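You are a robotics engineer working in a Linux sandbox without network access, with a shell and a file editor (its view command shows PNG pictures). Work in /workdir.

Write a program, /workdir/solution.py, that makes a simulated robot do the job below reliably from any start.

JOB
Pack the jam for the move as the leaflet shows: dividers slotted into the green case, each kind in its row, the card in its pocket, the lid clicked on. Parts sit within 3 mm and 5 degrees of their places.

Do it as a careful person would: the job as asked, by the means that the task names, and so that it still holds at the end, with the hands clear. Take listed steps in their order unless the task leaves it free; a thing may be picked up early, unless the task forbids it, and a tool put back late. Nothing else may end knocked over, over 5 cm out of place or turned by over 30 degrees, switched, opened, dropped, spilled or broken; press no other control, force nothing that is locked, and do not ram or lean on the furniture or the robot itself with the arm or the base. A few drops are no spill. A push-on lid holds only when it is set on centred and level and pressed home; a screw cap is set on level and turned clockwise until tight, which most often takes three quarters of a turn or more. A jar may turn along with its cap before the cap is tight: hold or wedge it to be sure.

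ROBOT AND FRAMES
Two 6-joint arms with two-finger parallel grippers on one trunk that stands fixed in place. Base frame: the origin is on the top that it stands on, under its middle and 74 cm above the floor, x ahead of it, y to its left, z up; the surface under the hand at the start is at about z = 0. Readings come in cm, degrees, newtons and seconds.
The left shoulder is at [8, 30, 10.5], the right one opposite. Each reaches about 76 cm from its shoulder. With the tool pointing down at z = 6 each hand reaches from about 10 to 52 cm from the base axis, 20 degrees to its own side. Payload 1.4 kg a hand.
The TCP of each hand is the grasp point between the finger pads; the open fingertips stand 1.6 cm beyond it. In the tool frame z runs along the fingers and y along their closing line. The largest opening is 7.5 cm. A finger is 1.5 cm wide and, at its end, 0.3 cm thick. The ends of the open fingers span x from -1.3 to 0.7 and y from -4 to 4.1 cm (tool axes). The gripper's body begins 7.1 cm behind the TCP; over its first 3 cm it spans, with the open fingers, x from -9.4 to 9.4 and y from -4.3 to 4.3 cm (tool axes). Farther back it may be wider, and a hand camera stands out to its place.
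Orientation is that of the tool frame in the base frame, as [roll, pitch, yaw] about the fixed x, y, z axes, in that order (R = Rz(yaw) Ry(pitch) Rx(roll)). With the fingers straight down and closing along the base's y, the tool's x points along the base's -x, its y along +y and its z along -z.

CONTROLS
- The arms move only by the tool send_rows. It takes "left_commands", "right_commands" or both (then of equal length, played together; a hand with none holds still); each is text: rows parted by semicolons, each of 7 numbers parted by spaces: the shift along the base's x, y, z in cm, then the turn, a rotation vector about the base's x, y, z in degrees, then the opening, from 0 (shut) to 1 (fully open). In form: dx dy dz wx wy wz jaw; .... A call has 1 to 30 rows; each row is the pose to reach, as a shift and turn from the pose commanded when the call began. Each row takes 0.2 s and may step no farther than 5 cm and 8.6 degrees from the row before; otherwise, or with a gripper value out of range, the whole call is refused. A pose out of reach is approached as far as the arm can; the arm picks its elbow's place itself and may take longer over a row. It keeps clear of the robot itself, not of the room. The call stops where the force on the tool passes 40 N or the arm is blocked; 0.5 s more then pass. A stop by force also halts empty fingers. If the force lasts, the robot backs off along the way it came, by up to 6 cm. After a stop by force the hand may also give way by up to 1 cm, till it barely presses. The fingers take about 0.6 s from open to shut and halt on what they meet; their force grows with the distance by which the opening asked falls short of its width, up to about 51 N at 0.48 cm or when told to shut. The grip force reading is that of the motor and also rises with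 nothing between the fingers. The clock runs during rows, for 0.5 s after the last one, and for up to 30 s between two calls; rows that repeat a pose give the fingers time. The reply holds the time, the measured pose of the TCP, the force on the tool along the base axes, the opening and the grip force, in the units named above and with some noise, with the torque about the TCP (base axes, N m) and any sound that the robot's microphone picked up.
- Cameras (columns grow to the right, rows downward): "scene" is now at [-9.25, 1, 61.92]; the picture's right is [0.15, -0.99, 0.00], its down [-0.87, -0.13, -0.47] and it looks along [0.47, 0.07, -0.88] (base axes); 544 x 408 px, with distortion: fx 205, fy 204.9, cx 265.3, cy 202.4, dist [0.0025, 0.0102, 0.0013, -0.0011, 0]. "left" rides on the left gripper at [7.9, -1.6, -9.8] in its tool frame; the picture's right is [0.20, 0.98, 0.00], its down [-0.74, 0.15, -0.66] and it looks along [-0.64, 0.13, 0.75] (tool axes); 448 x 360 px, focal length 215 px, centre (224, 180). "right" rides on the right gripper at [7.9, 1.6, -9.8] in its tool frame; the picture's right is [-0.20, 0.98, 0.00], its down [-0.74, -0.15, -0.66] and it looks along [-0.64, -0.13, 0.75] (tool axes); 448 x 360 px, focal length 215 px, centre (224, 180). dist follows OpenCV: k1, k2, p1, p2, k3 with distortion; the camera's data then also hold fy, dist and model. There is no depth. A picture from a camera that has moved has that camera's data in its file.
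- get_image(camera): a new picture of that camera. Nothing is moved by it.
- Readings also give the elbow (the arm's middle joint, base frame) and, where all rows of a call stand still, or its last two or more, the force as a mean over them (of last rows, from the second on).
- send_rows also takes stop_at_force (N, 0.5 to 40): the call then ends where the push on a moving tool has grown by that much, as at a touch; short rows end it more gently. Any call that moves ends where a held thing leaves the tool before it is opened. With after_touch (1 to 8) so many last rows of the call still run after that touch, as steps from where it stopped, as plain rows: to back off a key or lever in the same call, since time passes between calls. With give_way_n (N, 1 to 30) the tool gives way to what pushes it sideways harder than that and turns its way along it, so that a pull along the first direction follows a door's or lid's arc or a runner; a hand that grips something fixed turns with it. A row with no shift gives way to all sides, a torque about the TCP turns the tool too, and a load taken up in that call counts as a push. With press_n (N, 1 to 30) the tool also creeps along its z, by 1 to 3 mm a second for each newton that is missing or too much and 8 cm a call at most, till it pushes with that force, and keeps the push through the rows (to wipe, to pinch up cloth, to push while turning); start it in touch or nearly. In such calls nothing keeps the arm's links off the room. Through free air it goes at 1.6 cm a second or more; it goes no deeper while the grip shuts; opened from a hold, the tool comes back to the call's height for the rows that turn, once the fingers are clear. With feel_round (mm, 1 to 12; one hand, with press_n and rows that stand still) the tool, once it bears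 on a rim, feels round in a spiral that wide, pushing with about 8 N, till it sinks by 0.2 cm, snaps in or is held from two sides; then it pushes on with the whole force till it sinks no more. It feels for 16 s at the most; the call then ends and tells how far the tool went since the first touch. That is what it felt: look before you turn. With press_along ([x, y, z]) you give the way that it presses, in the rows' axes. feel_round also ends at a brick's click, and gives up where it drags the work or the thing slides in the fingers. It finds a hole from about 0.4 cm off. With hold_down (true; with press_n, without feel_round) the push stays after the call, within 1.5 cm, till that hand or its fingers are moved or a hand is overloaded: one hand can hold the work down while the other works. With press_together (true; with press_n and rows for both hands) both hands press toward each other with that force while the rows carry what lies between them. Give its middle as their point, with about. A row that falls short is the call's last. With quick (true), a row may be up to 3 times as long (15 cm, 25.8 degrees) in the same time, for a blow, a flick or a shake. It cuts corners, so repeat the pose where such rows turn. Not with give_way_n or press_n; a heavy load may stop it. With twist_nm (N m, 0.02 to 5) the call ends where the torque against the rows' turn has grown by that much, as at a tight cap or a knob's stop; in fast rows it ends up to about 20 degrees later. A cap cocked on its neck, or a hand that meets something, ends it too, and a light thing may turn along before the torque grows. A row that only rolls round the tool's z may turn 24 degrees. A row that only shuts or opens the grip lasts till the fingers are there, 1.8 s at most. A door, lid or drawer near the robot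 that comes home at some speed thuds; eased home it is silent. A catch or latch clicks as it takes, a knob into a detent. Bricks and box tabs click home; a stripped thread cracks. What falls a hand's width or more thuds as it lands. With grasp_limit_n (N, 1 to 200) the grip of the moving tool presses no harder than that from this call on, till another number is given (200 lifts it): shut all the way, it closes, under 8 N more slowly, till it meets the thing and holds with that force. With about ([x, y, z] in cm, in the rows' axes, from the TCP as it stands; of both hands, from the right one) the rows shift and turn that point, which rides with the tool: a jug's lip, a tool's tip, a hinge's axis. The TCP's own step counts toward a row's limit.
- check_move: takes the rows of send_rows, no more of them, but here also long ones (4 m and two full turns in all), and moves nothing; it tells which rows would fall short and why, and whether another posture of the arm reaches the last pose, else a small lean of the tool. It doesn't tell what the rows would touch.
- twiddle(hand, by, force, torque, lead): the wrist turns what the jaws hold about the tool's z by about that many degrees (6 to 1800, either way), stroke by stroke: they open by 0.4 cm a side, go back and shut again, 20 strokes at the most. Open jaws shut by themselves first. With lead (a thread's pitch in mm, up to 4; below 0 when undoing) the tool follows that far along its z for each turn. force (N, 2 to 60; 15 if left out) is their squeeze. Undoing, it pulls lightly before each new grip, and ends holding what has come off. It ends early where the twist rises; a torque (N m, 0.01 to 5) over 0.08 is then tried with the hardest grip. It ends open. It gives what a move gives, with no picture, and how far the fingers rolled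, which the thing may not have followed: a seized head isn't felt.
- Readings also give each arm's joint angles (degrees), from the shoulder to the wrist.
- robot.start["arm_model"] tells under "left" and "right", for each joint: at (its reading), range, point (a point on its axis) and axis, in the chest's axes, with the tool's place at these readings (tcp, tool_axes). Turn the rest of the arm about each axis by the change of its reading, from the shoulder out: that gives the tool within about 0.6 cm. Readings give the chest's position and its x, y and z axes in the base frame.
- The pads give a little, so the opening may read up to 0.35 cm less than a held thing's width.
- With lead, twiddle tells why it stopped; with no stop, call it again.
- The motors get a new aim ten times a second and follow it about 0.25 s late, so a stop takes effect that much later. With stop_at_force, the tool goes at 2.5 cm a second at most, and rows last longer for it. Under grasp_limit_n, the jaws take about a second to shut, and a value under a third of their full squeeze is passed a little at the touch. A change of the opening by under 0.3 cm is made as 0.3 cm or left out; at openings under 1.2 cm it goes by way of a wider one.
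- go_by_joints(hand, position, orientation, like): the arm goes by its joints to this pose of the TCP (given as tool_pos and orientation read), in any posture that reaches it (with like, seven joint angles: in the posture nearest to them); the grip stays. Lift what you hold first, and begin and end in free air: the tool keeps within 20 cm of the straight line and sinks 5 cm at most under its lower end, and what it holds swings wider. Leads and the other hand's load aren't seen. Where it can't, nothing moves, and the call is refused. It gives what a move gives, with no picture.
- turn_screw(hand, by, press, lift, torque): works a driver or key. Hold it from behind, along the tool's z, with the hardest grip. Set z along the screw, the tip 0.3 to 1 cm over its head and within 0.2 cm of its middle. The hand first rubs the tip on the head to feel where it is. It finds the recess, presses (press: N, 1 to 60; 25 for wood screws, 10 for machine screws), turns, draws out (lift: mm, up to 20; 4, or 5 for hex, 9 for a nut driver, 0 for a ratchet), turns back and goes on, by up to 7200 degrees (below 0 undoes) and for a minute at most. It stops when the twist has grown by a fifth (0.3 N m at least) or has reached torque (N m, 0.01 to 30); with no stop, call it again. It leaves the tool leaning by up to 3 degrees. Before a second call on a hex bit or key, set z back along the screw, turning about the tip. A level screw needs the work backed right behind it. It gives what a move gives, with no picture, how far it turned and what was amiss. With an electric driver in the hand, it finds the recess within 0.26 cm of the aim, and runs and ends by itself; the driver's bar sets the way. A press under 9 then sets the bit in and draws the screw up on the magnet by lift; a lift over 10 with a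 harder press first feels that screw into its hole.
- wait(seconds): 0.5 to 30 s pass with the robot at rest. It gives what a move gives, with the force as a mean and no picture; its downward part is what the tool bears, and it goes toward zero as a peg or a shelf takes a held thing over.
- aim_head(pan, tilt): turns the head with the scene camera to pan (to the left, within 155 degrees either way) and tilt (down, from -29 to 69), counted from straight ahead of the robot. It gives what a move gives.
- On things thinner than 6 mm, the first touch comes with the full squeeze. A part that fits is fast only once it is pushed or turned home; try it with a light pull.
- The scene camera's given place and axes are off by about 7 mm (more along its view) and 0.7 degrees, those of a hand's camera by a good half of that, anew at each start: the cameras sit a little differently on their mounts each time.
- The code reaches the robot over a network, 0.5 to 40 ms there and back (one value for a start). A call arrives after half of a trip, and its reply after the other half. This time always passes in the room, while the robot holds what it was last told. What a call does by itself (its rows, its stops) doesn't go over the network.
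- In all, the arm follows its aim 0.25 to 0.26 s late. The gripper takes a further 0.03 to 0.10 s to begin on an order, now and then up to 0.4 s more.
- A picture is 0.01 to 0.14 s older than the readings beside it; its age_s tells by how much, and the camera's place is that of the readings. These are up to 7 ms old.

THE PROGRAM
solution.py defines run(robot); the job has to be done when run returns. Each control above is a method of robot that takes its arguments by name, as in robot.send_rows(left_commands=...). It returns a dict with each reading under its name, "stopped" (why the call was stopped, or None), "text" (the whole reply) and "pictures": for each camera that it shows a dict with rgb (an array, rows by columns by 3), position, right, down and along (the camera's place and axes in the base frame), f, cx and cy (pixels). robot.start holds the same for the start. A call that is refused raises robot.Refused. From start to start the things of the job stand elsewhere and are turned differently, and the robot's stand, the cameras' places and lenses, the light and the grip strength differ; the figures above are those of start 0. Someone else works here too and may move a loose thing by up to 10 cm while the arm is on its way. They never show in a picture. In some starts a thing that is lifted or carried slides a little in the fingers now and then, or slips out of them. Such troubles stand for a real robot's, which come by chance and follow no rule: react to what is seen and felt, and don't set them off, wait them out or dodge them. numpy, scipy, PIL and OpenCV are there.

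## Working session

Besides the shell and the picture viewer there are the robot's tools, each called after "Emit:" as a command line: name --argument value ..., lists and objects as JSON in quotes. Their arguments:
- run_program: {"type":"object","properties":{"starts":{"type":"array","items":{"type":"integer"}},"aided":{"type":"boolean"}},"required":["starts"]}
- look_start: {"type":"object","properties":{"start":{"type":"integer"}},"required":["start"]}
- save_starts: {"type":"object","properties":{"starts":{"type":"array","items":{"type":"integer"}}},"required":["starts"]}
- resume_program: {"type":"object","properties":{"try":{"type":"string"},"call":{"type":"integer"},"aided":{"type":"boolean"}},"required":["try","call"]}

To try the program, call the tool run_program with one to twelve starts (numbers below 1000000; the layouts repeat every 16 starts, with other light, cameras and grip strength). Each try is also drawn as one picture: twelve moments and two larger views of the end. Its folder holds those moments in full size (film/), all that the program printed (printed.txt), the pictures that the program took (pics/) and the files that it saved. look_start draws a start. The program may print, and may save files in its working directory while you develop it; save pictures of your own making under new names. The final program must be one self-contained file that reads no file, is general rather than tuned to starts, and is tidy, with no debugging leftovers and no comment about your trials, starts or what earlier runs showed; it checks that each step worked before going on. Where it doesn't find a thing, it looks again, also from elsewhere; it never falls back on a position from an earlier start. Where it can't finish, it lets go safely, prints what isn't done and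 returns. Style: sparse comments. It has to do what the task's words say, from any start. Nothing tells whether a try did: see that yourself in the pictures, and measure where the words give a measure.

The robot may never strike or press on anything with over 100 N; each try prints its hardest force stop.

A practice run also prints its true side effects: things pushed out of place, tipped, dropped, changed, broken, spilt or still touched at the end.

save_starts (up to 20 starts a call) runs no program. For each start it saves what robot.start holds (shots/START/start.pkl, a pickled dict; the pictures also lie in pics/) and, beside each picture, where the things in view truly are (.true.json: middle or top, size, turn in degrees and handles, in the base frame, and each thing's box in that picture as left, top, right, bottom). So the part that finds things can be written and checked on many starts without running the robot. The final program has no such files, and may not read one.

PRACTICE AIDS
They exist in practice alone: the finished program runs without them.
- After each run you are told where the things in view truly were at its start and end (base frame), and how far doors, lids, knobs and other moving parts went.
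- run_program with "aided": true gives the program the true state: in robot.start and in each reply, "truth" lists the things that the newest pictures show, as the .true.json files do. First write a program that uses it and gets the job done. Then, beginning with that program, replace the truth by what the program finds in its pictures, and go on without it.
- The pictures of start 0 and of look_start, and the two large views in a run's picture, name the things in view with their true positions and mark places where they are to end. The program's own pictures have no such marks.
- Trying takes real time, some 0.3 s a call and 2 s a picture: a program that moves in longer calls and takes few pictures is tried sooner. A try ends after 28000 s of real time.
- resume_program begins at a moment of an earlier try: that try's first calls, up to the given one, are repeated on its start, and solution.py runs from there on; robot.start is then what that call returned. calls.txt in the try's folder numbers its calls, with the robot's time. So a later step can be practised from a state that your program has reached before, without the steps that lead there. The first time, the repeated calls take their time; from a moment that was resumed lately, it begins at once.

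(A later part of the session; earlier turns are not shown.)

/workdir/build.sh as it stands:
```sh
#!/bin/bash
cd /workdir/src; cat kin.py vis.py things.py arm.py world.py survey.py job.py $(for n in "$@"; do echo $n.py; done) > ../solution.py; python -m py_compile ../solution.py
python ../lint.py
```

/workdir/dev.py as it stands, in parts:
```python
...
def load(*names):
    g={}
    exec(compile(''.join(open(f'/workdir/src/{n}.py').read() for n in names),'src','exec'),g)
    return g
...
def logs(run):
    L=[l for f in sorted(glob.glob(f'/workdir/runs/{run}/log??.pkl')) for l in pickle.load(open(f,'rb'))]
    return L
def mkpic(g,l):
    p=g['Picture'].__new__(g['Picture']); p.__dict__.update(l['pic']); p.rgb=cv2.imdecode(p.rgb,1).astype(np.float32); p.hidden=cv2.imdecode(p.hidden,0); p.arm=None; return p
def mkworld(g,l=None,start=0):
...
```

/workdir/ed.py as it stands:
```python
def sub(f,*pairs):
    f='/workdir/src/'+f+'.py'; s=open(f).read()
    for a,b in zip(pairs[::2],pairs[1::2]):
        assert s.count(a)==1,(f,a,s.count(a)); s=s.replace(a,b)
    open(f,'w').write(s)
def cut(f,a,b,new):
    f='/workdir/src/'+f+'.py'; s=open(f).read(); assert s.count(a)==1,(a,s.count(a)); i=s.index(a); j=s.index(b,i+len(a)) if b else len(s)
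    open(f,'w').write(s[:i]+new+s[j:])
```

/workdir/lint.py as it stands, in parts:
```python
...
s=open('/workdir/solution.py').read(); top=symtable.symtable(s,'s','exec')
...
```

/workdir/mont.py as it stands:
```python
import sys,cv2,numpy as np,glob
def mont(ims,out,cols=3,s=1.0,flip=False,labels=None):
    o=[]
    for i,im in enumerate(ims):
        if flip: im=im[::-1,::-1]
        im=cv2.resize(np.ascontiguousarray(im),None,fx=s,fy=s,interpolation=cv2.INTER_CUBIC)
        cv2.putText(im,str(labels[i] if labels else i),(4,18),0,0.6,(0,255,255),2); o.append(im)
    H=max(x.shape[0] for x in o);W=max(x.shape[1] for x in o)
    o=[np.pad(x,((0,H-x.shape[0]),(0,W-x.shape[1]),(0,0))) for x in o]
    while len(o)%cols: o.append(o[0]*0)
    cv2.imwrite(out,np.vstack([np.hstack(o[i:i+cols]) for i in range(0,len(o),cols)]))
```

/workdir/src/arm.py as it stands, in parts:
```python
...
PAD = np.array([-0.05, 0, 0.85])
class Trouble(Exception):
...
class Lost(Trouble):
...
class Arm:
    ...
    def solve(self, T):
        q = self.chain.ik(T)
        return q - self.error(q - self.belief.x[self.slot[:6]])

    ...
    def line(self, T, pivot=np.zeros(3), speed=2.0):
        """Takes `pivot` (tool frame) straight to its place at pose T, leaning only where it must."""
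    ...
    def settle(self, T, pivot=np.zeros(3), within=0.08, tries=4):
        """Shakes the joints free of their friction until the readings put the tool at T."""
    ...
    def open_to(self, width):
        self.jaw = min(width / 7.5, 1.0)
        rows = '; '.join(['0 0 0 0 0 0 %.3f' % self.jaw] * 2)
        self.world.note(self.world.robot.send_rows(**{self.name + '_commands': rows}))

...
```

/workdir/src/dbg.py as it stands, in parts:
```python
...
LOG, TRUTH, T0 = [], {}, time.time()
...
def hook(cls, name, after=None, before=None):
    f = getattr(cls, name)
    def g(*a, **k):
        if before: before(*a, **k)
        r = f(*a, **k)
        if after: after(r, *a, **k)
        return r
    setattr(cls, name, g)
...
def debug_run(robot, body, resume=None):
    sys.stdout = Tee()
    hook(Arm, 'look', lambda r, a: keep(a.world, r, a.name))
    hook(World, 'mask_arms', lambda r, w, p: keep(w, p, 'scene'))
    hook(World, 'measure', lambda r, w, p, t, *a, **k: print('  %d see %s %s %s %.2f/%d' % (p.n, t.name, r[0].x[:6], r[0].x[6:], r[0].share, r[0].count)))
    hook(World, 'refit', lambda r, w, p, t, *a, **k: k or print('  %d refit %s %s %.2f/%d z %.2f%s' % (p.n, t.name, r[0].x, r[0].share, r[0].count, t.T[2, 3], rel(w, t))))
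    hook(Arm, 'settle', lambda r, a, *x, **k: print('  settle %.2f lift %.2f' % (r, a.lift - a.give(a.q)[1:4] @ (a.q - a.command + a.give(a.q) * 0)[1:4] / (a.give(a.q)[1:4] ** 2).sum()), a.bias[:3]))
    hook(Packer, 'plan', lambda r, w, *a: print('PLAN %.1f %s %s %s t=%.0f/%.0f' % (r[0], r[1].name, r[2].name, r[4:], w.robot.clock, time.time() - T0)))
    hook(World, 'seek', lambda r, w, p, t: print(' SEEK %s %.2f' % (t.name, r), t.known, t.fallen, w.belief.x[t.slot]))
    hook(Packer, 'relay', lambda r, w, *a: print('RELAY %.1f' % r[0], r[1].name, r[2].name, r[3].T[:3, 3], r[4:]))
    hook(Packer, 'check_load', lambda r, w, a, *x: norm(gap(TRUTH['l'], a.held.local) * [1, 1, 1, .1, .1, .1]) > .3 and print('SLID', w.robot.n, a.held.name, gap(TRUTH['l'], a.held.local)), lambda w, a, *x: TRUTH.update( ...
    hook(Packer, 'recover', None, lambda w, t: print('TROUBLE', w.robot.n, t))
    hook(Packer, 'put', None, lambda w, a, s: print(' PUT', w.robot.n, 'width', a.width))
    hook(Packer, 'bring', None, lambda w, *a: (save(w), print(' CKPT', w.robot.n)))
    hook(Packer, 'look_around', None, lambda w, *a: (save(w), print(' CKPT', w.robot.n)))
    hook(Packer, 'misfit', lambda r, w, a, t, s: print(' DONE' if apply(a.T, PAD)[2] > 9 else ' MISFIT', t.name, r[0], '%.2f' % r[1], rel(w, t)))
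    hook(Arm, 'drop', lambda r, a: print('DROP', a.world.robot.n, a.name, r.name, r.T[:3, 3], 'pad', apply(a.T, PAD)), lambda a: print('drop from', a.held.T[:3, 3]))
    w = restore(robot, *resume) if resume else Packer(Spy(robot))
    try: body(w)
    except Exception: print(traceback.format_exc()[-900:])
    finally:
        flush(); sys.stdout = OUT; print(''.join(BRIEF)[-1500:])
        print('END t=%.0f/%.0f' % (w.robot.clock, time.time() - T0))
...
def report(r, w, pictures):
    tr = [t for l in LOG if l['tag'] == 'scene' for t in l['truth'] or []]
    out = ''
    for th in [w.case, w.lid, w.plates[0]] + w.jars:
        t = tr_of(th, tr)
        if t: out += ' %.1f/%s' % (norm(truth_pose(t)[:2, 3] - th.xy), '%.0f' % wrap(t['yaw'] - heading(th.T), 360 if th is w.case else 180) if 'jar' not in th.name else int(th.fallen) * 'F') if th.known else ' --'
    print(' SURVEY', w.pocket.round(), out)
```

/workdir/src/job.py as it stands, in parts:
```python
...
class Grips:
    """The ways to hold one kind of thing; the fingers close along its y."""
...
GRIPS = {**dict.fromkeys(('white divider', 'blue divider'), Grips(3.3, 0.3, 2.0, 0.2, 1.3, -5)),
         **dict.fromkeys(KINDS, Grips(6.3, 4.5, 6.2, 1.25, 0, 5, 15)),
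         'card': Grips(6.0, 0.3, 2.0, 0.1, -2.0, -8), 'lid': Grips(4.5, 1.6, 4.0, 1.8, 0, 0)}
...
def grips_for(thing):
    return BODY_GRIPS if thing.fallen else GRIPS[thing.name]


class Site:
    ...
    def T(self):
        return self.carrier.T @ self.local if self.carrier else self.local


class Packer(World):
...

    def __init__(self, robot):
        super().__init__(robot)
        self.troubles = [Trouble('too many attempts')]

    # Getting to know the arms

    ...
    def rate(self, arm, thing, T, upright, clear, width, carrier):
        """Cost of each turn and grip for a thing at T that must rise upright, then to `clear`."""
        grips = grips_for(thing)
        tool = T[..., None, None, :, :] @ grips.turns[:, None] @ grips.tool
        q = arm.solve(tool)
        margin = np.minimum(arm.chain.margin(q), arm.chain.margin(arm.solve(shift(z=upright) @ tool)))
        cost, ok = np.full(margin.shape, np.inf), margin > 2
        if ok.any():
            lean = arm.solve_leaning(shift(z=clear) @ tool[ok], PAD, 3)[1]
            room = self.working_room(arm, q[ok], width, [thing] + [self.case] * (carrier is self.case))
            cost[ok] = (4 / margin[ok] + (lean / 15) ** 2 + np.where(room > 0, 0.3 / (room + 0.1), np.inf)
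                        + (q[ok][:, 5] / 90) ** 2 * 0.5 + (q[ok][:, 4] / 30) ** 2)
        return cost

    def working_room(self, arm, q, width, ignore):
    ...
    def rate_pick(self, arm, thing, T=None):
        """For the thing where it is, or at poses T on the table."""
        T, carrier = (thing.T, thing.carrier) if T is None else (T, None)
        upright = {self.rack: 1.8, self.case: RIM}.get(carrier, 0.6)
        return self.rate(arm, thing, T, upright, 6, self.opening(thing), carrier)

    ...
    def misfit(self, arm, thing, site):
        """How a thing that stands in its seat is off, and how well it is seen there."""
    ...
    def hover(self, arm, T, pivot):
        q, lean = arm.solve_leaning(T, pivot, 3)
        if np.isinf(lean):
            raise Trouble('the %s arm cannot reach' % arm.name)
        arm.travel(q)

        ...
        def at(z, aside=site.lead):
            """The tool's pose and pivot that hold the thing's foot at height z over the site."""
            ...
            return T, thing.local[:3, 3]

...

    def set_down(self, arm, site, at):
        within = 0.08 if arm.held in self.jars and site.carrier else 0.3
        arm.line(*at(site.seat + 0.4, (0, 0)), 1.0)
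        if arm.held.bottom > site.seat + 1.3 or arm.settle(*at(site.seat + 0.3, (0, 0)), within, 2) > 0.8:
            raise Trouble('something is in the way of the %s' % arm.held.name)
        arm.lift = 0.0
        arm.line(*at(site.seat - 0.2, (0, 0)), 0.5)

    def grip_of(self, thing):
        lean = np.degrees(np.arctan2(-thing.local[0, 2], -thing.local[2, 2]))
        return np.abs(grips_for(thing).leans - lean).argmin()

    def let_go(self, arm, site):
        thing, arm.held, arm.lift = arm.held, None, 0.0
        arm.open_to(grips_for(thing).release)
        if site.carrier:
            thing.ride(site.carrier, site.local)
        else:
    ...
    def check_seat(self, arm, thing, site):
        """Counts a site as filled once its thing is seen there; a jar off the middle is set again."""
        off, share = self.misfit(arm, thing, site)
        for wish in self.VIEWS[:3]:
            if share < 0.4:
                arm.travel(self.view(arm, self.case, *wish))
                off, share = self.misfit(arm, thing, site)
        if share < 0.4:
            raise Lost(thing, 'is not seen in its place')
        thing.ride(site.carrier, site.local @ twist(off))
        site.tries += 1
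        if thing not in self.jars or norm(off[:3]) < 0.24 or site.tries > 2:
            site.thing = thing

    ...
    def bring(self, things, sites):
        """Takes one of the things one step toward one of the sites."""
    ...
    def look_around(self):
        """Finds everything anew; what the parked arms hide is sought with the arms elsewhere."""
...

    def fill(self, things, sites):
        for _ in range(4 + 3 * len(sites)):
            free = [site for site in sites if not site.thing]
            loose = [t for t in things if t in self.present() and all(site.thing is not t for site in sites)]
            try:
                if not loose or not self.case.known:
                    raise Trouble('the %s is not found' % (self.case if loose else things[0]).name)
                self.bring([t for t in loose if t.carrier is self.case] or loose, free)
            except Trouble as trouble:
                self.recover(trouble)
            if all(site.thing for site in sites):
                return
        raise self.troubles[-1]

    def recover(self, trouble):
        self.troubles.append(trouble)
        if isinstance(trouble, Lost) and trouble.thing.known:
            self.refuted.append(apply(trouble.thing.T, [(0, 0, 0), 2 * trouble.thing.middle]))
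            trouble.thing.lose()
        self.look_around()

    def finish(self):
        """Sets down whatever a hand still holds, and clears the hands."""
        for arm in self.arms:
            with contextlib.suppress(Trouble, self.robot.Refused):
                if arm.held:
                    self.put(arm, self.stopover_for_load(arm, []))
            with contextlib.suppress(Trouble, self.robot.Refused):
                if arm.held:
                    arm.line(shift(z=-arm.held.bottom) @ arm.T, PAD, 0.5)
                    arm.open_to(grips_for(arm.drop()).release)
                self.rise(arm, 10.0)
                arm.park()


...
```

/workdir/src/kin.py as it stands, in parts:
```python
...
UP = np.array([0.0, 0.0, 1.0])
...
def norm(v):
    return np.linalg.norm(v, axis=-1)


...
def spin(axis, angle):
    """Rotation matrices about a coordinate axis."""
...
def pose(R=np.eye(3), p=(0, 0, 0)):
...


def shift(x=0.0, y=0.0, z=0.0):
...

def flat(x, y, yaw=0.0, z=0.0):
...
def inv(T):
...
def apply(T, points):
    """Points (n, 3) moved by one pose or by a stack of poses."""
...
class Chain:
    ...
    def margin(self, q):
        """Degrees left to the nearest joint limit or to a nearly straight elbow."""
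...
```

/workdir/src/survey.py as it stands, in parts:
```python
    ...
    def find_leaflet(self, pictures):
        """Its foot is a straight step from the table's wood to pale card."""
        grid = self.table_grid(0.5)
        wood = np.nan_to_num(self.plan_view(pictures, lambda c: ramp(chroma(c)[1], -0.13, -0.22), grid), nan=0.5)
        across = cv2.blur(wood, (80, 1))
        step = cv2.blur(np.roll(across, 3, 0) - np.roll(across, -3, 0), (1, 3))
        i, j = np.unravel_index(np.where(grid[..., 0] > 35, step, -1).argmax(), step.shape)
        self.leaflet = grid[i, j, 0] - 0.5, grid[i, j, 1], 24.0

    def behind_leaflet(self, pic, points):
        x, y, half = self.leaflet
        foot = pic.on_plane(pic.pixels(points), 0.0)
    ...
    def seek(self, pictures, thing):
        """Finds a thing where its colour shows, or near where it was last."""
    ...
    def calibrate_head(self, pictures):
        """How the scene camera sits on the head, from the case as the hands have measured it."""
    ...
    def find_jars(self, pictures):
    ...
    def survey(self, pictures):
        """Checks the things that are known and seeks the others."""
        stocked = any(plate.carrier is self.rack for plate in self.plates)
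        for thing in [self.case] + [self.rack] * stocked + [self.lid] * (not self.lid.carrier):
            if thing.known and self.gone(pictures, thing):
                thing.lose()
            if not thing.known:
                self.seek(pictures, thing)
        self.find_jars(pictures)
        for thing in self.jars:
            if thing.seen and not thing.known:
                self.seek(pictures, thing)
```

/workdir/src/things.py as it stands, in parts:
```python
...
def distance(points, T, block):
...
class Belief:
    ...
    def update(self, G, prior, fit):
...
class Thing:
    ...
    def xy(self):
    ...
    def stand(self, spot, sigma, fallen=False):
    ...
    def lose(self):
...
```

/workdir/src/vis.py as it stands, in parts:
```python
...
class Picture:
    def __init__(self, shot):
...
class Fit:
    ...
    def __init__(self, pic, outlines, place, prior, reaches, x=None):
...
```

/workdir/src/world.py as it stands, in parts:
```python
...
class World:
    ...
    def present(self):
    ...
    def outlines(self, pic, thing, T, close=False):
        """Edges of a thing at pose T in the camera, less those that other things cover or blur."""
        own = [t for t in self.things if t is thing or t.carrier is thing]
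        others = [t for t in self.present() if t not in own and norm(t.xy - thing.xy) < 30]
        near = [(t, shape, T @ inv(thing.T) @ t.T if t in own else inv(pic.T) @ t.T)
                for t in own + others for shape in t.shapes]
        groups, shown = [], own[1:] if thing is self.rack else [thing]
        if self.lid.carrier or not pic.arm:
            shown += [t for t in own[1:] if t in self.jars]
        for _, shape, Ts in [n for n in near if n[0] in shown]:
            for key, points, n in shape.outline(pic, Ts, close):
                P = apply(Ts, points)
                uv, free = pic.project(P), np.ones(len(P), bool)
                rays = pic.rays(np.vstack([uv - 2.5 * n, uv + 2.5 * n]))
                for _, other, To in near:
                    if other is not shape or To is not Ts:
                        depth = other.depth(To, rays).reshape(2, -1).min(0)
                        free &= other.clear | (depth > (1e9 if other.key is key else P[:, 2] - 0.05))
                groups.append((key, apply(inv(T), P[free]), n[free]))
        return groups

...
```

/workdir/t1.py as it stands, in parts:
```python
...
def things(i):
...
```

View /workdir/v/a.png

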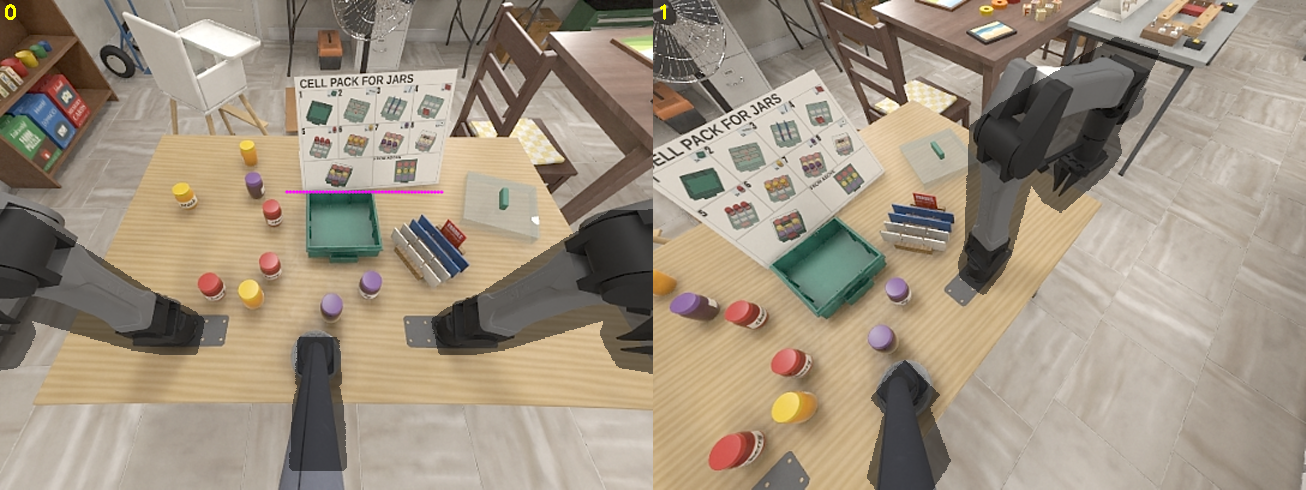

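```bash
cd /workdir && cat > e1.py <<'E'
from ed import *
sub('world','''        if self.lid.carrier or not pic.arm:
            shown += [t for t in own[1:] if t in self.jars]
''','''        if self.lid.carrier or not pic.arm:
            shown += [t for t in own[1:] if t in self.jars]
        elif thing is self.case:
            shown += [t for t in own[1:] if t in self.plates[:4]]
''')
sub('survey','''        i, j = np.unravel_index(np.where(grid[..., 0] > 35, step, -1).argmax(), step.shape)
        self.leaflet = grid[i, j, 0] - 0.5, grid[i, j, 1], 24.0
''','''        i, j = np.unravel_index(np.where(grid[..., 0] > 35, step, -1).argmax(), step.shape)
        sides = np.convolve(wood[i + 4:i + 16].mean(0), np.r_[[1] * 10, [-1] * 89, [1] * 10], 'same')
        j = np.where(np.abs(np.arange(len(sides)) - j) < 40, sides, -np.inf).argmax()
        self.leaflet = grid[i, j, 0] - 0.5, grid[i, j, 1], 23.0
''','''            if thing.seen and not thing.known:
                self.seek(pictures, thing)''','''            if not thing.known:
                self.seek(pictures, thing)''')
E
python e1.py; python replay.py; cat > t17.py <<'E'
# survey on the logged six pictures
from dev import *
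import time
from multiprocessing import Pool
g=load('kin','vis','things','arm','world','survey','job','dbg'); globals().update(g)
hook(World,'seek',lambda r,w,p,t: t in w.jars and print('seek',t.name,'%.2f'%r,t.known,end=' '))
for r in sys.argv[1:]:
    L=[l for l in logs(r) if l['tag']=='scene']; LOG[:]=L[:6]
    w=mkworld(g,L[5]); P=[mkpic(g,l) for l in L[:6]]; w.find_leaflet(P[:3]); a=w.leaflet; head=w.calibrate_head(P[3:])
    for p in P: p.T=p.T@head
    t0=time.time(); w.find_leaflet(P[3:]); w.survey(P); print(r,'leaf',a[0],a[1],w.leaflet[0],w.leaflet[1],'case y %.0f'%w.case.xy[1],end=' '); report(0,w,P)
E
python t17.py $(ls runs | grep -E "^01[589]") | sed -E 's/SURVEY \[[^]]*\]//'
```

```text
019_start8 m los -0.07±0.08 xy [-0.09 -0.06] sd [0.06 0.05] D los -0.08±0.06 xy [-0.09 -0.05] sd [0.07 0.05] worst [301.    -0.2    0.15]
019_start10 m los -0.05±0.05 xy [0.06 0.01] sd [0.05 0.07] D los -0.07±0.07 xy [0.08 0.03] sd [0.05 0.06] worst [289.    -0.18   0.05]
019_start11 m los 0.05±0.09 xy [-0.06  0.03] sd [0.06 0.08] D los 0.03±0.10 xy [-0.07  0.03] sd [0.02 0.08] worst [284.     0.2    0.05]
019_start12 m los -0.03±0.06 xy [-0.02  0.03] sd [0.04 0.06] D los -0.03±0.04 xy [-0.02  0.02] sd [0.03 0.05] worst [433.    -0.15   0.06]
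019_start13 m los -0.01±0.04 xy [0.02 0.01] sd [0.05 0.04] D los -0.05±0.05 xy [ 0.06 -0.01] sd [0.05 0.03] worst [455.    -0.14  -0.06]
019_start14 m los -0.04±0.05 xy [ 0.01 -0.05] sd [0.03 0.05] D los -0.04±0.04 xy [-0.   -0.05] sd [0.04 0.05] worst [538.    -0.14  -0.07]
019_start15 m los 0.04±0.06 xy [-0.01  0.05] sd [0.06 0.05] D los 0.02±0.07 xy [-0.03  0.04] sd [0.06 0.05] worst [279.     0.17  -0.05]
m rms los,across [0.079, 0.058] mean [-0.02  0.01]
D rms los,across [0.083, 0.055] mean [-0.04  0.01]
015_start1 leaf 52.0 -19.0 51.5 -20.5 case y -17    1.0/2 1.8/1 1.1/2 1.3/ 0.9/ 1.4/ 0.8/ 0.6/ 1.5/ 0.8/ 1.7/ 1.7/
015_start2 leaf 51.5 -20.5 53.0 -22.0 case y -17    1.2/1 2.0/1 1.3/-0 1.7/ 1.6/ 1.4/ 1.8/ 0.8/ 0.9/ 1.5/ 1.7/ 1.5/
015_start3 leaf 49.5 -8.5 52.0 -10.5 case y -4    1.2/1 1.3/1 1.4/1 1.2/ 2.1/ 1.9/ 1.1/ 1.6/ 1.9/ 0.7/ 0.7/ 1.2/
015_start4 leaf 52.0 -13.5 51.0 -15.0 case y -22    0.9/1 1.2/1 0.8/1 0.5/ 0.5/ 0.6/ 0.6/ 0.6/ 0.7/ 0.7/ 1.2/ 1.2/
015_start5 leaf 49.5 -14.0 52.5 -13.5 case y -16    1.7/-1 2.8/-1 2.0/-2 2.0/ 2.6/ 2.7/ 1.4/ 1.4/ 2.1/ 2.5/ 2.2/ 2.6/
015_start6 leaf 51.5 3.0 50.5 3.5 case y 4    1.3/-2 1.9/-1 0.7/-1 1.5/ 1.4/ 2.1/ 1.7/ 1.4/ 1.5/ 1.3/ 2.3/ 1.9/
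018_start2 leaf 51.5 -20.5 52.5 -21.5 case y -17    0.9/0 1.4/0 1.2/-1 0.9/ 0.8/ 0.9/ 0.7/ 0.6/ 1.4/ 0.9/ 0.8/ 0.8/
018_start6 leaf 51.5 3.0 51.5 3.5 case y 4    1.3/-2 1.4/-2 1.0/-1 1.9/ 1.6/ 2.6/ 2.1/ 2.1/ 2.1/ 1.7/ 2.4/ 1.8/
018_start9 leaf 52.0 22.5 50.5 23.5 case y 22    0.6/-1 0.9/-1 0.5/-2 0.6/ 0.9/ 0.1/ 0.9/ 0.7/ 0.8/ 1.1/ 0.6/ 0.6/
019_start10 leaf 49.0 10.0 50.0 10.5 case y 2    0.5/-1 0.9/-0 0.5/-1 0.6/ 0.7/ 0.9/ 0.8/ 1.0/ 0.8/ 0.7/ 0.5/ 0.7/
019_start11 leaf 48.5 -16.5 47.0 -16.0 case y -6    0.6/-1 1.0/-0 0.5/-1 0.5/ 0.5/ 0.7/ 0.5/ 1.0/ 0.7/ 0.5/ 0.4/ 0.8/
019_start12 leaf 50.0 -1.0 51.0 0.5 case y -1    0.6/0 0.8/0 0.4/0 0.2/ 0.3/ 1.1/ 0.5/ 1.0/ 0.8/ 0.2/ 0.4/ 0.4/
019_start13 leaf 51.0 0.0 52.5 0.0 case y 2    0.3/-1 0.8/-1 0.7/-1 0.5/ 0.5/ 1.1/ 0.6/ 0.8/ 0.8/ 0.2/ 0.6/ 0.9/
019_start14 leaf 52.0 4.5 52.0 6.0 case y 6    0.8/1 0.7/1 0.7/1 0.1/ 0.5/ 0.9/ 1.0/ 1.2/ 1.1/ 0.5/ 0.6/ 0.8/
019_start15 leaf 50.5 1.0 52.0 0.0 case y 2    0.7/1 0.9/0 0.4/0 0.5/ 1.0/ 1.2/ 1.2/ 1.5/ 0.7/ 0.2/ 1.2/ 0.6/
019_start7 leaf 51.0 -17.5 51.5 -16.5 case y -19    0.1/0 0.1/0 0.2/1 0.4/ 0.2/ 0.5/ 0.4/ 0.2/ 0.1/ 0.6/ 0.2/ 0.3/
019_start8 leaf 47.0 -14.0 47.0 -14.5 case y -8    0.5/-1 1.0/-1 0.4/-1 0.6/ 1.1/ 0.6/ 0.5/ 0.7/ 0.7/ 0.4/ 0.5/ 0.3/
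```

```bash
cd /workdir && cat > t29.py <<'E'
from dev import *
g=load('kin','vis','things','arm','world','survey','job','dbg'); globals().update(g)
L=logs('019_start7'); w=mkworld(g,L[-1]); j=max([j for j in w.jars if not j.carrier],key=lambda j:j.xy[0]); print(j.xy)
G=Grips(6.3,4.5,6.2,1.25,0,5,15,range(20,70,5)); GRIPS['cherry jar']=G; a=w.arms[0]
for xy in (j.xy,j.xy+[2,0],j.xy+[5,0],j.xy+[9,0]):
    j.stand(flat(*xy),(1,1,1)); print(xy,w.rate_pick(a,j).min(0))
    print('   margin',a.chain.margin(a.solve(j.T@G.turns[:,None]@G.tool)).max(0))
import json
for st in range(16):
    t=json.load(open(glob.glob(f'shots/{st}/pics/*scene*.true.json')[0])); t=t if isinstance(t,list) else t['things']
    print(st,max(round(min(np.hypot(x['centre'][0]-6,x['centre'][1]-s) for s in(30,-30))) for x in t if 'leaf' not in x['name']),end='; ')
E
python t29.py
```

```text
[62.8 12. ]
[62.8 12. ] [ inf  inf  inf  inf 1.1  0.67 0.81 0.58 0.35 0.28]
   margin [-14.92 -14.92 -14.92   9.3   26.47  38.37  47.96  56.09  63.1   69.11]
[64.8 12. ] [ inf  inf  inf  inf 2.36 2.44 1.83 0.8  0.53 0.39]
   margin [-14.92 -14.92 -14.92 -14.92  13.32  28.76  39.89  48.9   56.47  62.91]
[67.8 12. ] [ inf  inf  inf  inf  inf  inf 1.89 0.82 0.54 0.41]
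   margin [-14.92 -14.92 -14.92 -14.92 -14.92   7.8   24.91  36.33  45.25  52.53]
[71.8 12. ] [ inf  inf  inf  inf  inf  inf  inf 1.15 0.6  0.45]
   margin [-14.92 -14.92 -14.92 -14.92 -14.92 -14.92 -14.92  11.83  25.97  35.71]
0 40; 1 55; 2 57; 3 50; 4 51; 5 48; 6 51; 7 59; 8 53; 9 51; 10 40; 11 55; 12 38; 13 45; 14 41; 15 41; 
```

```bash
cd /workdir && cat > e1.py <<'E'
from ed import *
sub('job','Grips(6.3, 4.5, 6.2, 1.25, 0, 5, 15)','Grips(6.3, 4.5, 6.2, 1.25, 0, 5, 15, range(-15, 56, 5))',
'''            room = self.working_room(arm, q[ok], width, [thing] + [self.case] * (carrier is self.case))
''','''            inside = carrier is self.case and thing in self.plates
            room = self.working_room(arm, q[ok], width, [thing] + [self.case] * inside)
''','''        cost, ok = np.full(margin.shape, np.inf), margin > 2
''','''        cost, ok = np.full(margin.shape, np.inf), (margin > 2) & ((carrier is None) | (np.abs(grips.leans) <= 35))
''','norm(off[:3]) < 0.24 or','norm(off[:3]) < 0.2 or')
cut('job','    def set_down(self','    def grip_of(','''    def set_down(self, arm, site, at):
        """Lowers the load onto its seat; a jar is set down again until it stands in the middle."""
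        thing, aside = arm.held, np.zeros(2)
        centred = thing in self.jars and site.carrier
        for _ in range(4):
            arm.lift = grips_for(thing).weight
            arm.line(*at(site.seat + 0.4, aside), 1.0)
            if thing.bottom > site.seat + 1.3 or arm.settle(*at(site.seat + 0.3, aside), 0.08 if centred else 0.3, 2) > 1:
                raise Trouble('something is in the way of the %s' % thing.name)
            arm.lift = 0.0
            arm.line(*at(site.seat - 0.2, aside), 0.5)
            off, share = self.misfit(arm, thing, site) if centred else (None, 0)
            if share < 0.4 or norm(off[:2]) < 0.11:
                return
            aside = np.clip(aside - 0.7 * off[:2], -0.5, 0.5)

''')
sub('dbg',"print(' DONE' if apply(a.T, PAD)[2] > 9 else ' MISFIT', t.name,","print(' DONE' if apply(a.T, PAD)[2] > 9 else ' MISFIT' + ' held' * bool(a.held), t.name,")
E
python e1.py; ./build.sh dbg ex6; cat t13.py | head -20; python t13.py $(ls runs | grep -E "^01[89]") | cut -c1-200 | head -30
```

```text
ATTR? w sum 280
LONG 1531             if thing.bottom > site.seat + 1.3 or arm.settle(
# moves of things on the table between pictures (mover), from logged truth
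from dev import *
import os
for r in sys.argv[1:]:
    L=logs(r); seen=[]; k=r.split('start')[1]
    if os.path.exists(f'shots/{k}'): L=[dict(n=0,truth=json.load(open(f'shots/{k}/pics/000_{c}.true.json'))['things']) for c in('scene','left','right')]+L
    for l in L:
        for t in l['truth'] or []:
            c=np.array(t['centre']); 
            if (t['foot_top_z'][0]>0.1 and t['tilt']<30) or 'divider' in t['name'] or 'card' in t['name']: continue
            same=[s for s in seen if s[0]==t['name']]
            if not any(np.linalg.norm(s[1]-c)<.35 for s in same):
                if len(same)>=(3 if 'jar' in t['name'] else 1):
                    s=min(same,key=lambda s:np.linalg.norm(s[1]-c)); print(r,l['n'],t['name'],s[1],'(last %d)'%s[3],'->',c,s[2],t['yaw'],t['tilt'])
                seen.append([t['name'],c,t['yaw'],l['n']])
            else: min(same,key=lambda s:np.linalg.norm(s[1]-c))[3]=l['n']
018_start2 412 peach jam jar [18.1  0.9  3.4] (last 327) -> [17.3 -8.3  3.4] -10.0 -54.0 0
018_start6 540 clear lid [ 39.6 -44.9   2.8] (last 492) -> [ 36.8 -27.6   3.9] 150.0 138.0 7
018_start9 572 clear lid [ 44.7 -22.8   2.8] (last 554) -> [ 15.  -12.9   5.5] -47.0 119.0 17
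018_start9 588 clear lid [ 15.  -12.9   5.5] (last 584) -> [ 15.6 -12.7   5.5] 119.0 119.0 17
019_start14 23 peach jam jar [38.4 43.2  3.4] (last 18) -> [32.4 46.7  3.4] 165.0 164.0 0
```

```bash
cd /workdir && cat > e1.py <<'E'
from ed import *
sub('job','''            if thing.bottom > site.seat + 1.3 or arm.settle(*at(site.seat + 0.3, aside), 0.08 if centred else 0.3, 2) > 1:
''','''            within = 0.08 if centred else 0.3
            if thing.bottom > site.seat + 1.3 or arm.settle(*at(site.seat + 0.3, aside), within, 2) > 1:
''','''        for _ in range(4 + 3 * len(sites)):
            free =''','''        self.troubles = []
        while len(self.troubles) < 4 + len(sites):
            free =''','''    def __init__(self, robot):
        super().__init__(robot)
        self.troubles = [Trouble('too many attempts')]

''','')
cut('job','    def fill(self','    def finish(','''    def fill(self, things, sites):
        trouble, troubles = Trouble('the %s does not stay in its place' % things[0].name), 0
        for _ in range(4 + 4 * len(sites)):
            loose = [t for t in things if t in self.present() and all(site.thing is not t for site in sites)]
            try:
                if not loose or not self.case.known:
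                    raise Trouble('the %s is not found' % (self.case if loose else things[0]).name)
                self.bring([t for t in loose if t.carrier is self.case] or loose, [s for s in sites if not s.thing])
            except Trouble as error:
                trouble, troubles = error, troubles + 1
                if troubles > 3 + len(sites):
                    break
                self.recover(trouble)
            if all(site.thing for site in sites):
                return
        raise trouble

    def recover(self, trouble):
        if isinstance(trouble, Lost) and trouble.thing.known:
            self.refuted.append(apply(trouble.thing.T, [(0, 0, 0), 2 * trouble.thing.middle]))
            trouble.thing.lose()
        self.look_around()

''')
sub('survey','''        self.find_jars(pictures)
        for thing in self.jars:''','''        self.find_jars(pictures[-3:])
        self.find_jars(pictures)
        for thing in self.jars:''')
E
python e1.py; cat > src/ex9.py <<'E'
RNG, COUNT = np.random.default_rng(1), {}
def nth(k):
    COUNT[k] = COUNT.get(k, 0) + 1; return COUNT[k]
def displace(w, t, d):
    a = RNG.uniform(0, 6.28); w.belief.x[t.slot] += [d * np.cos(a), d * np.sin(a), RNG.uniform(-3, 3)]; print('FAKE MOVE', w.robot.n, t.name, d)
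def before_approach(w, arm, thing, *a):
    n = nth(thing.name)
    if (thing.name, n) == ('white divider', 2): displace(w, w.rack, 5)
    if (thing.name, n) == ('peach jar', 1): displace(w, thing, 4)
    if (thing.name, n) == ('lid', 1): displace(w, thing, 7)
def after_take(r, w, arm, thing, *a):
    n = nth('t' + thing.name)
    if (thing.name, n) in (('blue divider', 1), ('lid', 1)): displace(w, w.case, 5)
    if (thing.name, n) in (('cherry jar', 1), ('peach jar', 2), ('fig jar', 1)) and not thing.fallen:
        x, y = np.meshgrid(np.arange(18, 44, 2), np.arange(0, 50, 2) * arm.chain.side); P = np.stack([x, y, 0 * x + 20], -1).reshape(-1, 3) * [1., 1, .1]
        room = np.min([distance(P, t.T, t.bulk[0]) for t in w.present() if t is not thing and not t.carrier] + [norm(P - arm.chain.base) - 12], 0); p = P[room.argmax()]
        b = np.degrees(np.arctan2(*(p - arm.chain.base)[1::-1]))
        for _ in range(50):
            a = RNG.uniform(0, 360); T = pose(spin(2, a) @ spin(1, 32) @ spin(2, b - a), p * [1, 1, 0] + UP * 2) @ inv(thing.local)
            if arm.chain.margin(arm.solve(T)) > 5: break
        w.hover(arm, shift(z=6) @ T, PAD); arm.line(T, PAD); arm.held, arm.lift = None, 0; arm.open_to(7.5); thing.lose(); print('FAKE DROP', w.robot.n, thing.name, p[:2])
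        raise Lost(thing, 'was toppled')
hook(Packer, 'approach', None, before_approach); hook(Packer, 'take', after_take)
E
./build.sh dbg ex6 ex9; cp -r src old/src_020
```

```text
ATTR? w sum 280
```

Emit:
run_program --starts '[7,9,11]' --aided true

```text
start 7: the program ran to its end; ended at 758 s after 466 calls; force stops 0; side effects: none; picture: runs/020_start7/film.png
truly, at the start (base frame, cm): jam case middle [31.5, -19.3, 2.6], turned -88.0 degrees; white divider middle [33.2, -32.8, 3.0], turned -175.0 degrees; blue divider middle [33.7, -38.7, 3.0], turned -175.0 degrees; white divider middle [33.4, -35.7, 3.0], turned -175.0 degrees; blue divider middle [33.9, -41.7, 3.0], turned -175.0 degrees; fragile card middle [34.2, -44.7, 4.2], turned -175.0 degrees; cherry jam jar middle [39.0, 10.3, 3.4], turned 112.0 degrees; cherry jam jar middle [12.0, -8.1, 3.4], turned 155.0 degrees; cherry jam jar middle [62.6, 11.9, 3.4], turned 97.0 degrees; peach jam jar middle [30.0, 15.2, 3.4], turned 51.0 degrees; peach jam jar middle [14.9, 11.1, 3.4], turned 98.0 degrees; peach jam jar middle [52.2, 20.7, 3.4], turned -149.0 degrees; fig jam jar middle [23.4, 4.2, 3.4], turned -37.0 degrees; fig jam jar middle [43.2, -0.1, 3.4], turned -113.0 degrees; fig jam jar middle [39.5, 22.6, 3.4], turned -47.0 degrees; clear lid middle [15.6, -56.3, 2.8], turned -5.0 degrees
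truly, at the end (base frame, cm): jam case middle [27.9, -18.5, 2.6], turned -90.0 degrees; white divider middle [31.5, -18.6, 2.6], turned -90.0 degrees; blue divider middle [33.7, -38.7, 3.0], turned -175.0 degrees; white divider middle [17.8, -10.1, 2.2], turned -122.0 degrees; blue divider middle [33.9, -41.7, 3.0], turned -175.0 degrees; fragile card middle [34.2, -44.7, 4.2], turned -175.0 degrees; cherry jam jar middle [39.0, 10.3, 3.4], turned 112.0 degrees; cherry jam jar middle [12.0, -8.1, 3.4], turned 155.0 degrees; cherry jam jar middle [62.6, 11.9, 3.4], turned 97.0 degrees; peach jam jar middle [30.0, 15.2, 3.4], turned 51.0 degrees; peach jam jar middle [14.9, 11.1, 3.4], turned 98.0 degrees; peach jam jar middle [52.2, 20.7, 3.4], turned -149.0 degrees; fig jam jar middle [23.4, 4.2, 3.4], turned -37.0 degrees; fig jam jar middle [43.2, -0.1, 3.4], turned -113.0 degrees; fig jam jar middle [39.5, 22.6, 3.4], turned -47.0 degrees; clear lid middle [15.6, -56.3, 2.8], turned -5.0 degrees
FAKE MOVE 84 rack 5
TROUBLE 162 the white divider does not go in
TROUBLE 235 the white divider does not go in
TROUBLE 312 the white divider does not go in
TROUBLE 377 the white divider does not go in
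GIVE UP the white divider does not go in
drop from [ 16.55 -12.2    1.15]
DROP 456 right white divider [ 16.69 -12.19   0.  ] pad [ 15.97 -13.54   4.63]
FINAL  w11 b1802 w1144 b2096 f3070 cj467 cj2245 cj2822 pj230 pj1361 pj2380 fj127 fj2062 fj1691 c4018

END t=758/1345

start 9: the program ran to its end; ended at 772 s after 489 calls; force stops 0; side effects: none; picture: runs/020_start9/film.png
truly, at the start (base frame, cm): jam case middle [36.2, 22.2, 2.6], turned -179.0 degrees; white divider middle [32.3, 6.7, 3.0], turned 179.0 degrees; blue divider middle [32.2, 0.7, 3.0], turned 179.0 degrees; white divider middle [32.3, 3.7, 3.0], turned 179.0 degrees; blue divider middle [32.2, -2.3, 3.0], turned 179.0 degrees; fragile card middle [32.1, -5.3, 4.2], turned 179.0 degrees; cherry jam jar middle [6.7, 51.1, 3.4], turned -83.0 degrees; cherry jam jar middle [21.9, 49.2, 3.4], turned -166.0 degrees; cherry jam jar middle [29.2, 38.7, 3.4], turned 117.0 degrees; peach jam jar middle [19.8, 61.2, 3.4], turned 120.0 degrees; peach jam jar middle [21.6, 24.6, 3.4], turned -96.0 degrees; peach jam jar middle [52.2, 51.1, 3.4], turned 56.0 degrees; fig jam jar middle [41.7, 39.2, 3.4], turned -94.0 degrees; fig jam jar middle [34.6, 47.5, 3.4], turned 158.0 degrees; fig jam jar middle [33.0, 57.9, 3.4], turned -118.0 degrees; clear lid middle [44.7, -22.8, 2.8], turned -47.0 degrees
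truly, at the end (base frame, cm): jam case middle [27.6, 16.4, 2.6], turned -178.0 degrees; white divider middle [27.7, 12.9, 2.6], turned -178.0 degrees; blue divider middle [31.9, -0.7, 3.0], turned -178.0 degrees; white divider middle [16.8, 6.3, 2.2], turned 119.0 degrees; blue divider middle [32.0, -3.7, 3.0], turned -178.0 degrees; fragile card middle [32.1, -6.7, 4.2], turned -178.0 degrees; cherry jam jar middle [6.7, 51.1, 3.4], turned -83.0 degrees; cherry jam jar middle [21.9, 49.2, 3.4], turned -166.0 degrees; cherry jam jar middle [29.2, 38.7, 3.4], turned 117.0 degrees; peach jam jar middle [15.4, 24.0, 3.4], turned -97.0 degrees; peach jam jar middle [52.2, 51.1, 3.4], turned 56.0 degrees; fig jam jar middle [41.7, 39.2, 3.4], turned -94.0 degrees; fig jam jar middle [34.6, 47.5, 3.4], turned 158.0 degrees; fig jam jar middle [33.0, 57.9, 3.4], turned -118.0 degrees; clear lid middle [44.7, -22.8, 2.8], turned -47.0 degrees
FAKE MOVE 86 rack 5
TROUBLE 177 the white divider does not go in
TROUBLE 251 the white divider does not go in
TROUBLE 323 the white divider does not go in
TROUBLE 401 the white divider does not go in
GIVE UP the white divider does not go in
drop from [15.04  9.06  1.68]
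DROP 479 left white divider [15.03  9.08  0.  ] pad [14.32 10.3   4.9 ]
FINAL  w5 b1666 w1274 b1966 f3315 cj4196 cj3950 cj2883 pj863 pj3449 fj1723 fj2563 fj3600 c4244

END t=772/1350

start 11: the program ran to its end; ended at 334 s after 204 calls; force stops 0; side effects: none; picture: runs/020_start11/film.png
truly, at the start (base frame, cm): jam case middle [33.3, -6.6, 2.6], turned -89.0 degrees; white divider middle [23.4, -24.2, 3.0], turned -151.0 degrees; blue divider middle [26.3, -29.4, 3.0], turned -151.0 degrees; white divider middle [24.8, -26.8, 3.0], turned -151.0 degrees; blue divider middle [27.7, -32.0, 3.0], turned -151.0 degrees; fragile card middle [29.2, -34.6, 4.2], turned -151.0 degrees; cherry jam jar middle [36.4, 12.1, 3.4], turned -40.0 degrees; cherry jam jar middle [14.9, 24.0, 3.4], turned -59.0 degrees; cherry jam jar middle [20.2, 11.1, 3.4], turned -88.0 degrees; peach jam jar middle [60.4, 21.9, 3.4], turned 152.0 degrees; peach jam jar middle [42.1, 37.3, 3.4], turned -63.0 degrees; peach jam jar middle [13.1, 14.8, 3.4], turned 89.0 degrees; fig jam jar middle [46.5, 18.2, 3.4], turned 43.0 degrees; fig jam jar middle [15.6, -12.4, 3.4], turned -104.0 degrees; fig jam jar middle [10.1, -3.3, 3.4], turned 77.0 degrees; clear lid middle [41.5, -52.1, 2.8], turned -19.0 degrees
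truly, at the end (base frame, cm): jam case middle [33.3, -6.6, 2.6], turned -89.0 degrees; white divider middle [36.8, -6.5, 2.6], turned -88.0 degrees; blue divider middle [26.3, -29.4, 3.0], turned -151.0 degrees; white divider middle [30.3, -10.6, 5.6], turned -93.0 degrees; blue divider middle [27.7, -32.0, 3.0], turned -151.0 degrees; fragile card middle [29.2, -34.6, 4.2], turned -151.0 degrees; cherry jam jar middle [36.4, 12.1, 3.4], turned -40.0 degrees; cherry jam jar middle [14.9, 24.0, 3.4], turned -59.0 degrees; cherry jam jar middle [20.2, 11.1, 3.4], turned -88.0 degrees; peach jam jar middle [60.4, 21.9, 3.4], turned 152.0 degrees; peach jam jar middle [42.1, 37.3, 3.4], turned -63.0 degrees; peach jam jar middle [13.1, 14.8, 3.4], turned 89.0 degrees; fig jam jar middle [46.5, 18.2, 3.4], turned 43.0 degrees; fig jam jar middle [15.6, -12.4, 3.4], turned -104.0 degrees; fig jam jar middle [10.1, -3.3, 3.4], turned 77.0 degrees; clear lid middle [41.5, -52.1, 2.8], turned -19.0 degrees
FAKE MOVE 88 rack 5
STOP 100 stopped in row 15 (right hand): the held thing left the tool; the comm
drop from [30.95 -6.06  8.05]
DROP 100 right white divider [30.96 -6.06  0.  ] pad [31.02 -7.44 11.27]
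TROUBLE 100 the white divider slipped out of the fingers
TROUBLE 124 the white divider is not found
TROUBLE 148 the white divider is not found
TROUBLE 172 the white divider is not found
GIVE UP the white divider is not found
FINAL  w6 b2129 w501/22 b2332 f2839 cj324 cj2441 cj1929 pj2704 pj930 pj2051 fj1896 fj1251 fj1798 c4635

END t=334/428
```

```bash
cd /workdir; ls; ls runs | tail -20; wc -l src/*.py
```

```text
__pycache__
build.sh
crop.py
debug.txt
dev.py
e1.py
ed.py
jar.py
lint.py
mont.py
old
pics
replay.py
runs
shots
show.py
solution.py
src
start0
t1.py
t10.py
t11.py
t12.py
t13.py
t14.py
t15.py
t16.py
t17.py
t18.py
t19.py
t2.py
t20.py
t21.py
t22.py
t23.py
t24.py
t25.py
t26.py
t27.py
t28.py
t29.py
t3.py
t4.py
t5.py
t6.py
t7.py
t8.py
t9.py
v
015_start3
015_start4
015_start5
015_start6
017_start2
017_start9
018_start2
018_start6
018_start9
019_start10
019_start11
019_start12
019_start13
019_start14
019_start15
019_start7
019_start8
020_start11
020_start7
020_start9
  276 src/arm.py
  114 src/dbg.py
   43 src/ex3.py
   30 src/ex4.py
    8 src/ex5.py
   15 src/ex6.py
   19 src/ex7.py
   15 src/ex8.py
   23 src/ex9.py
  508 src/job.py
  136 src/kin.py
  195 src/survey.py
  130 src/things.py
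  291 src/vis.py
  161 src/world.py
 1964 total
```

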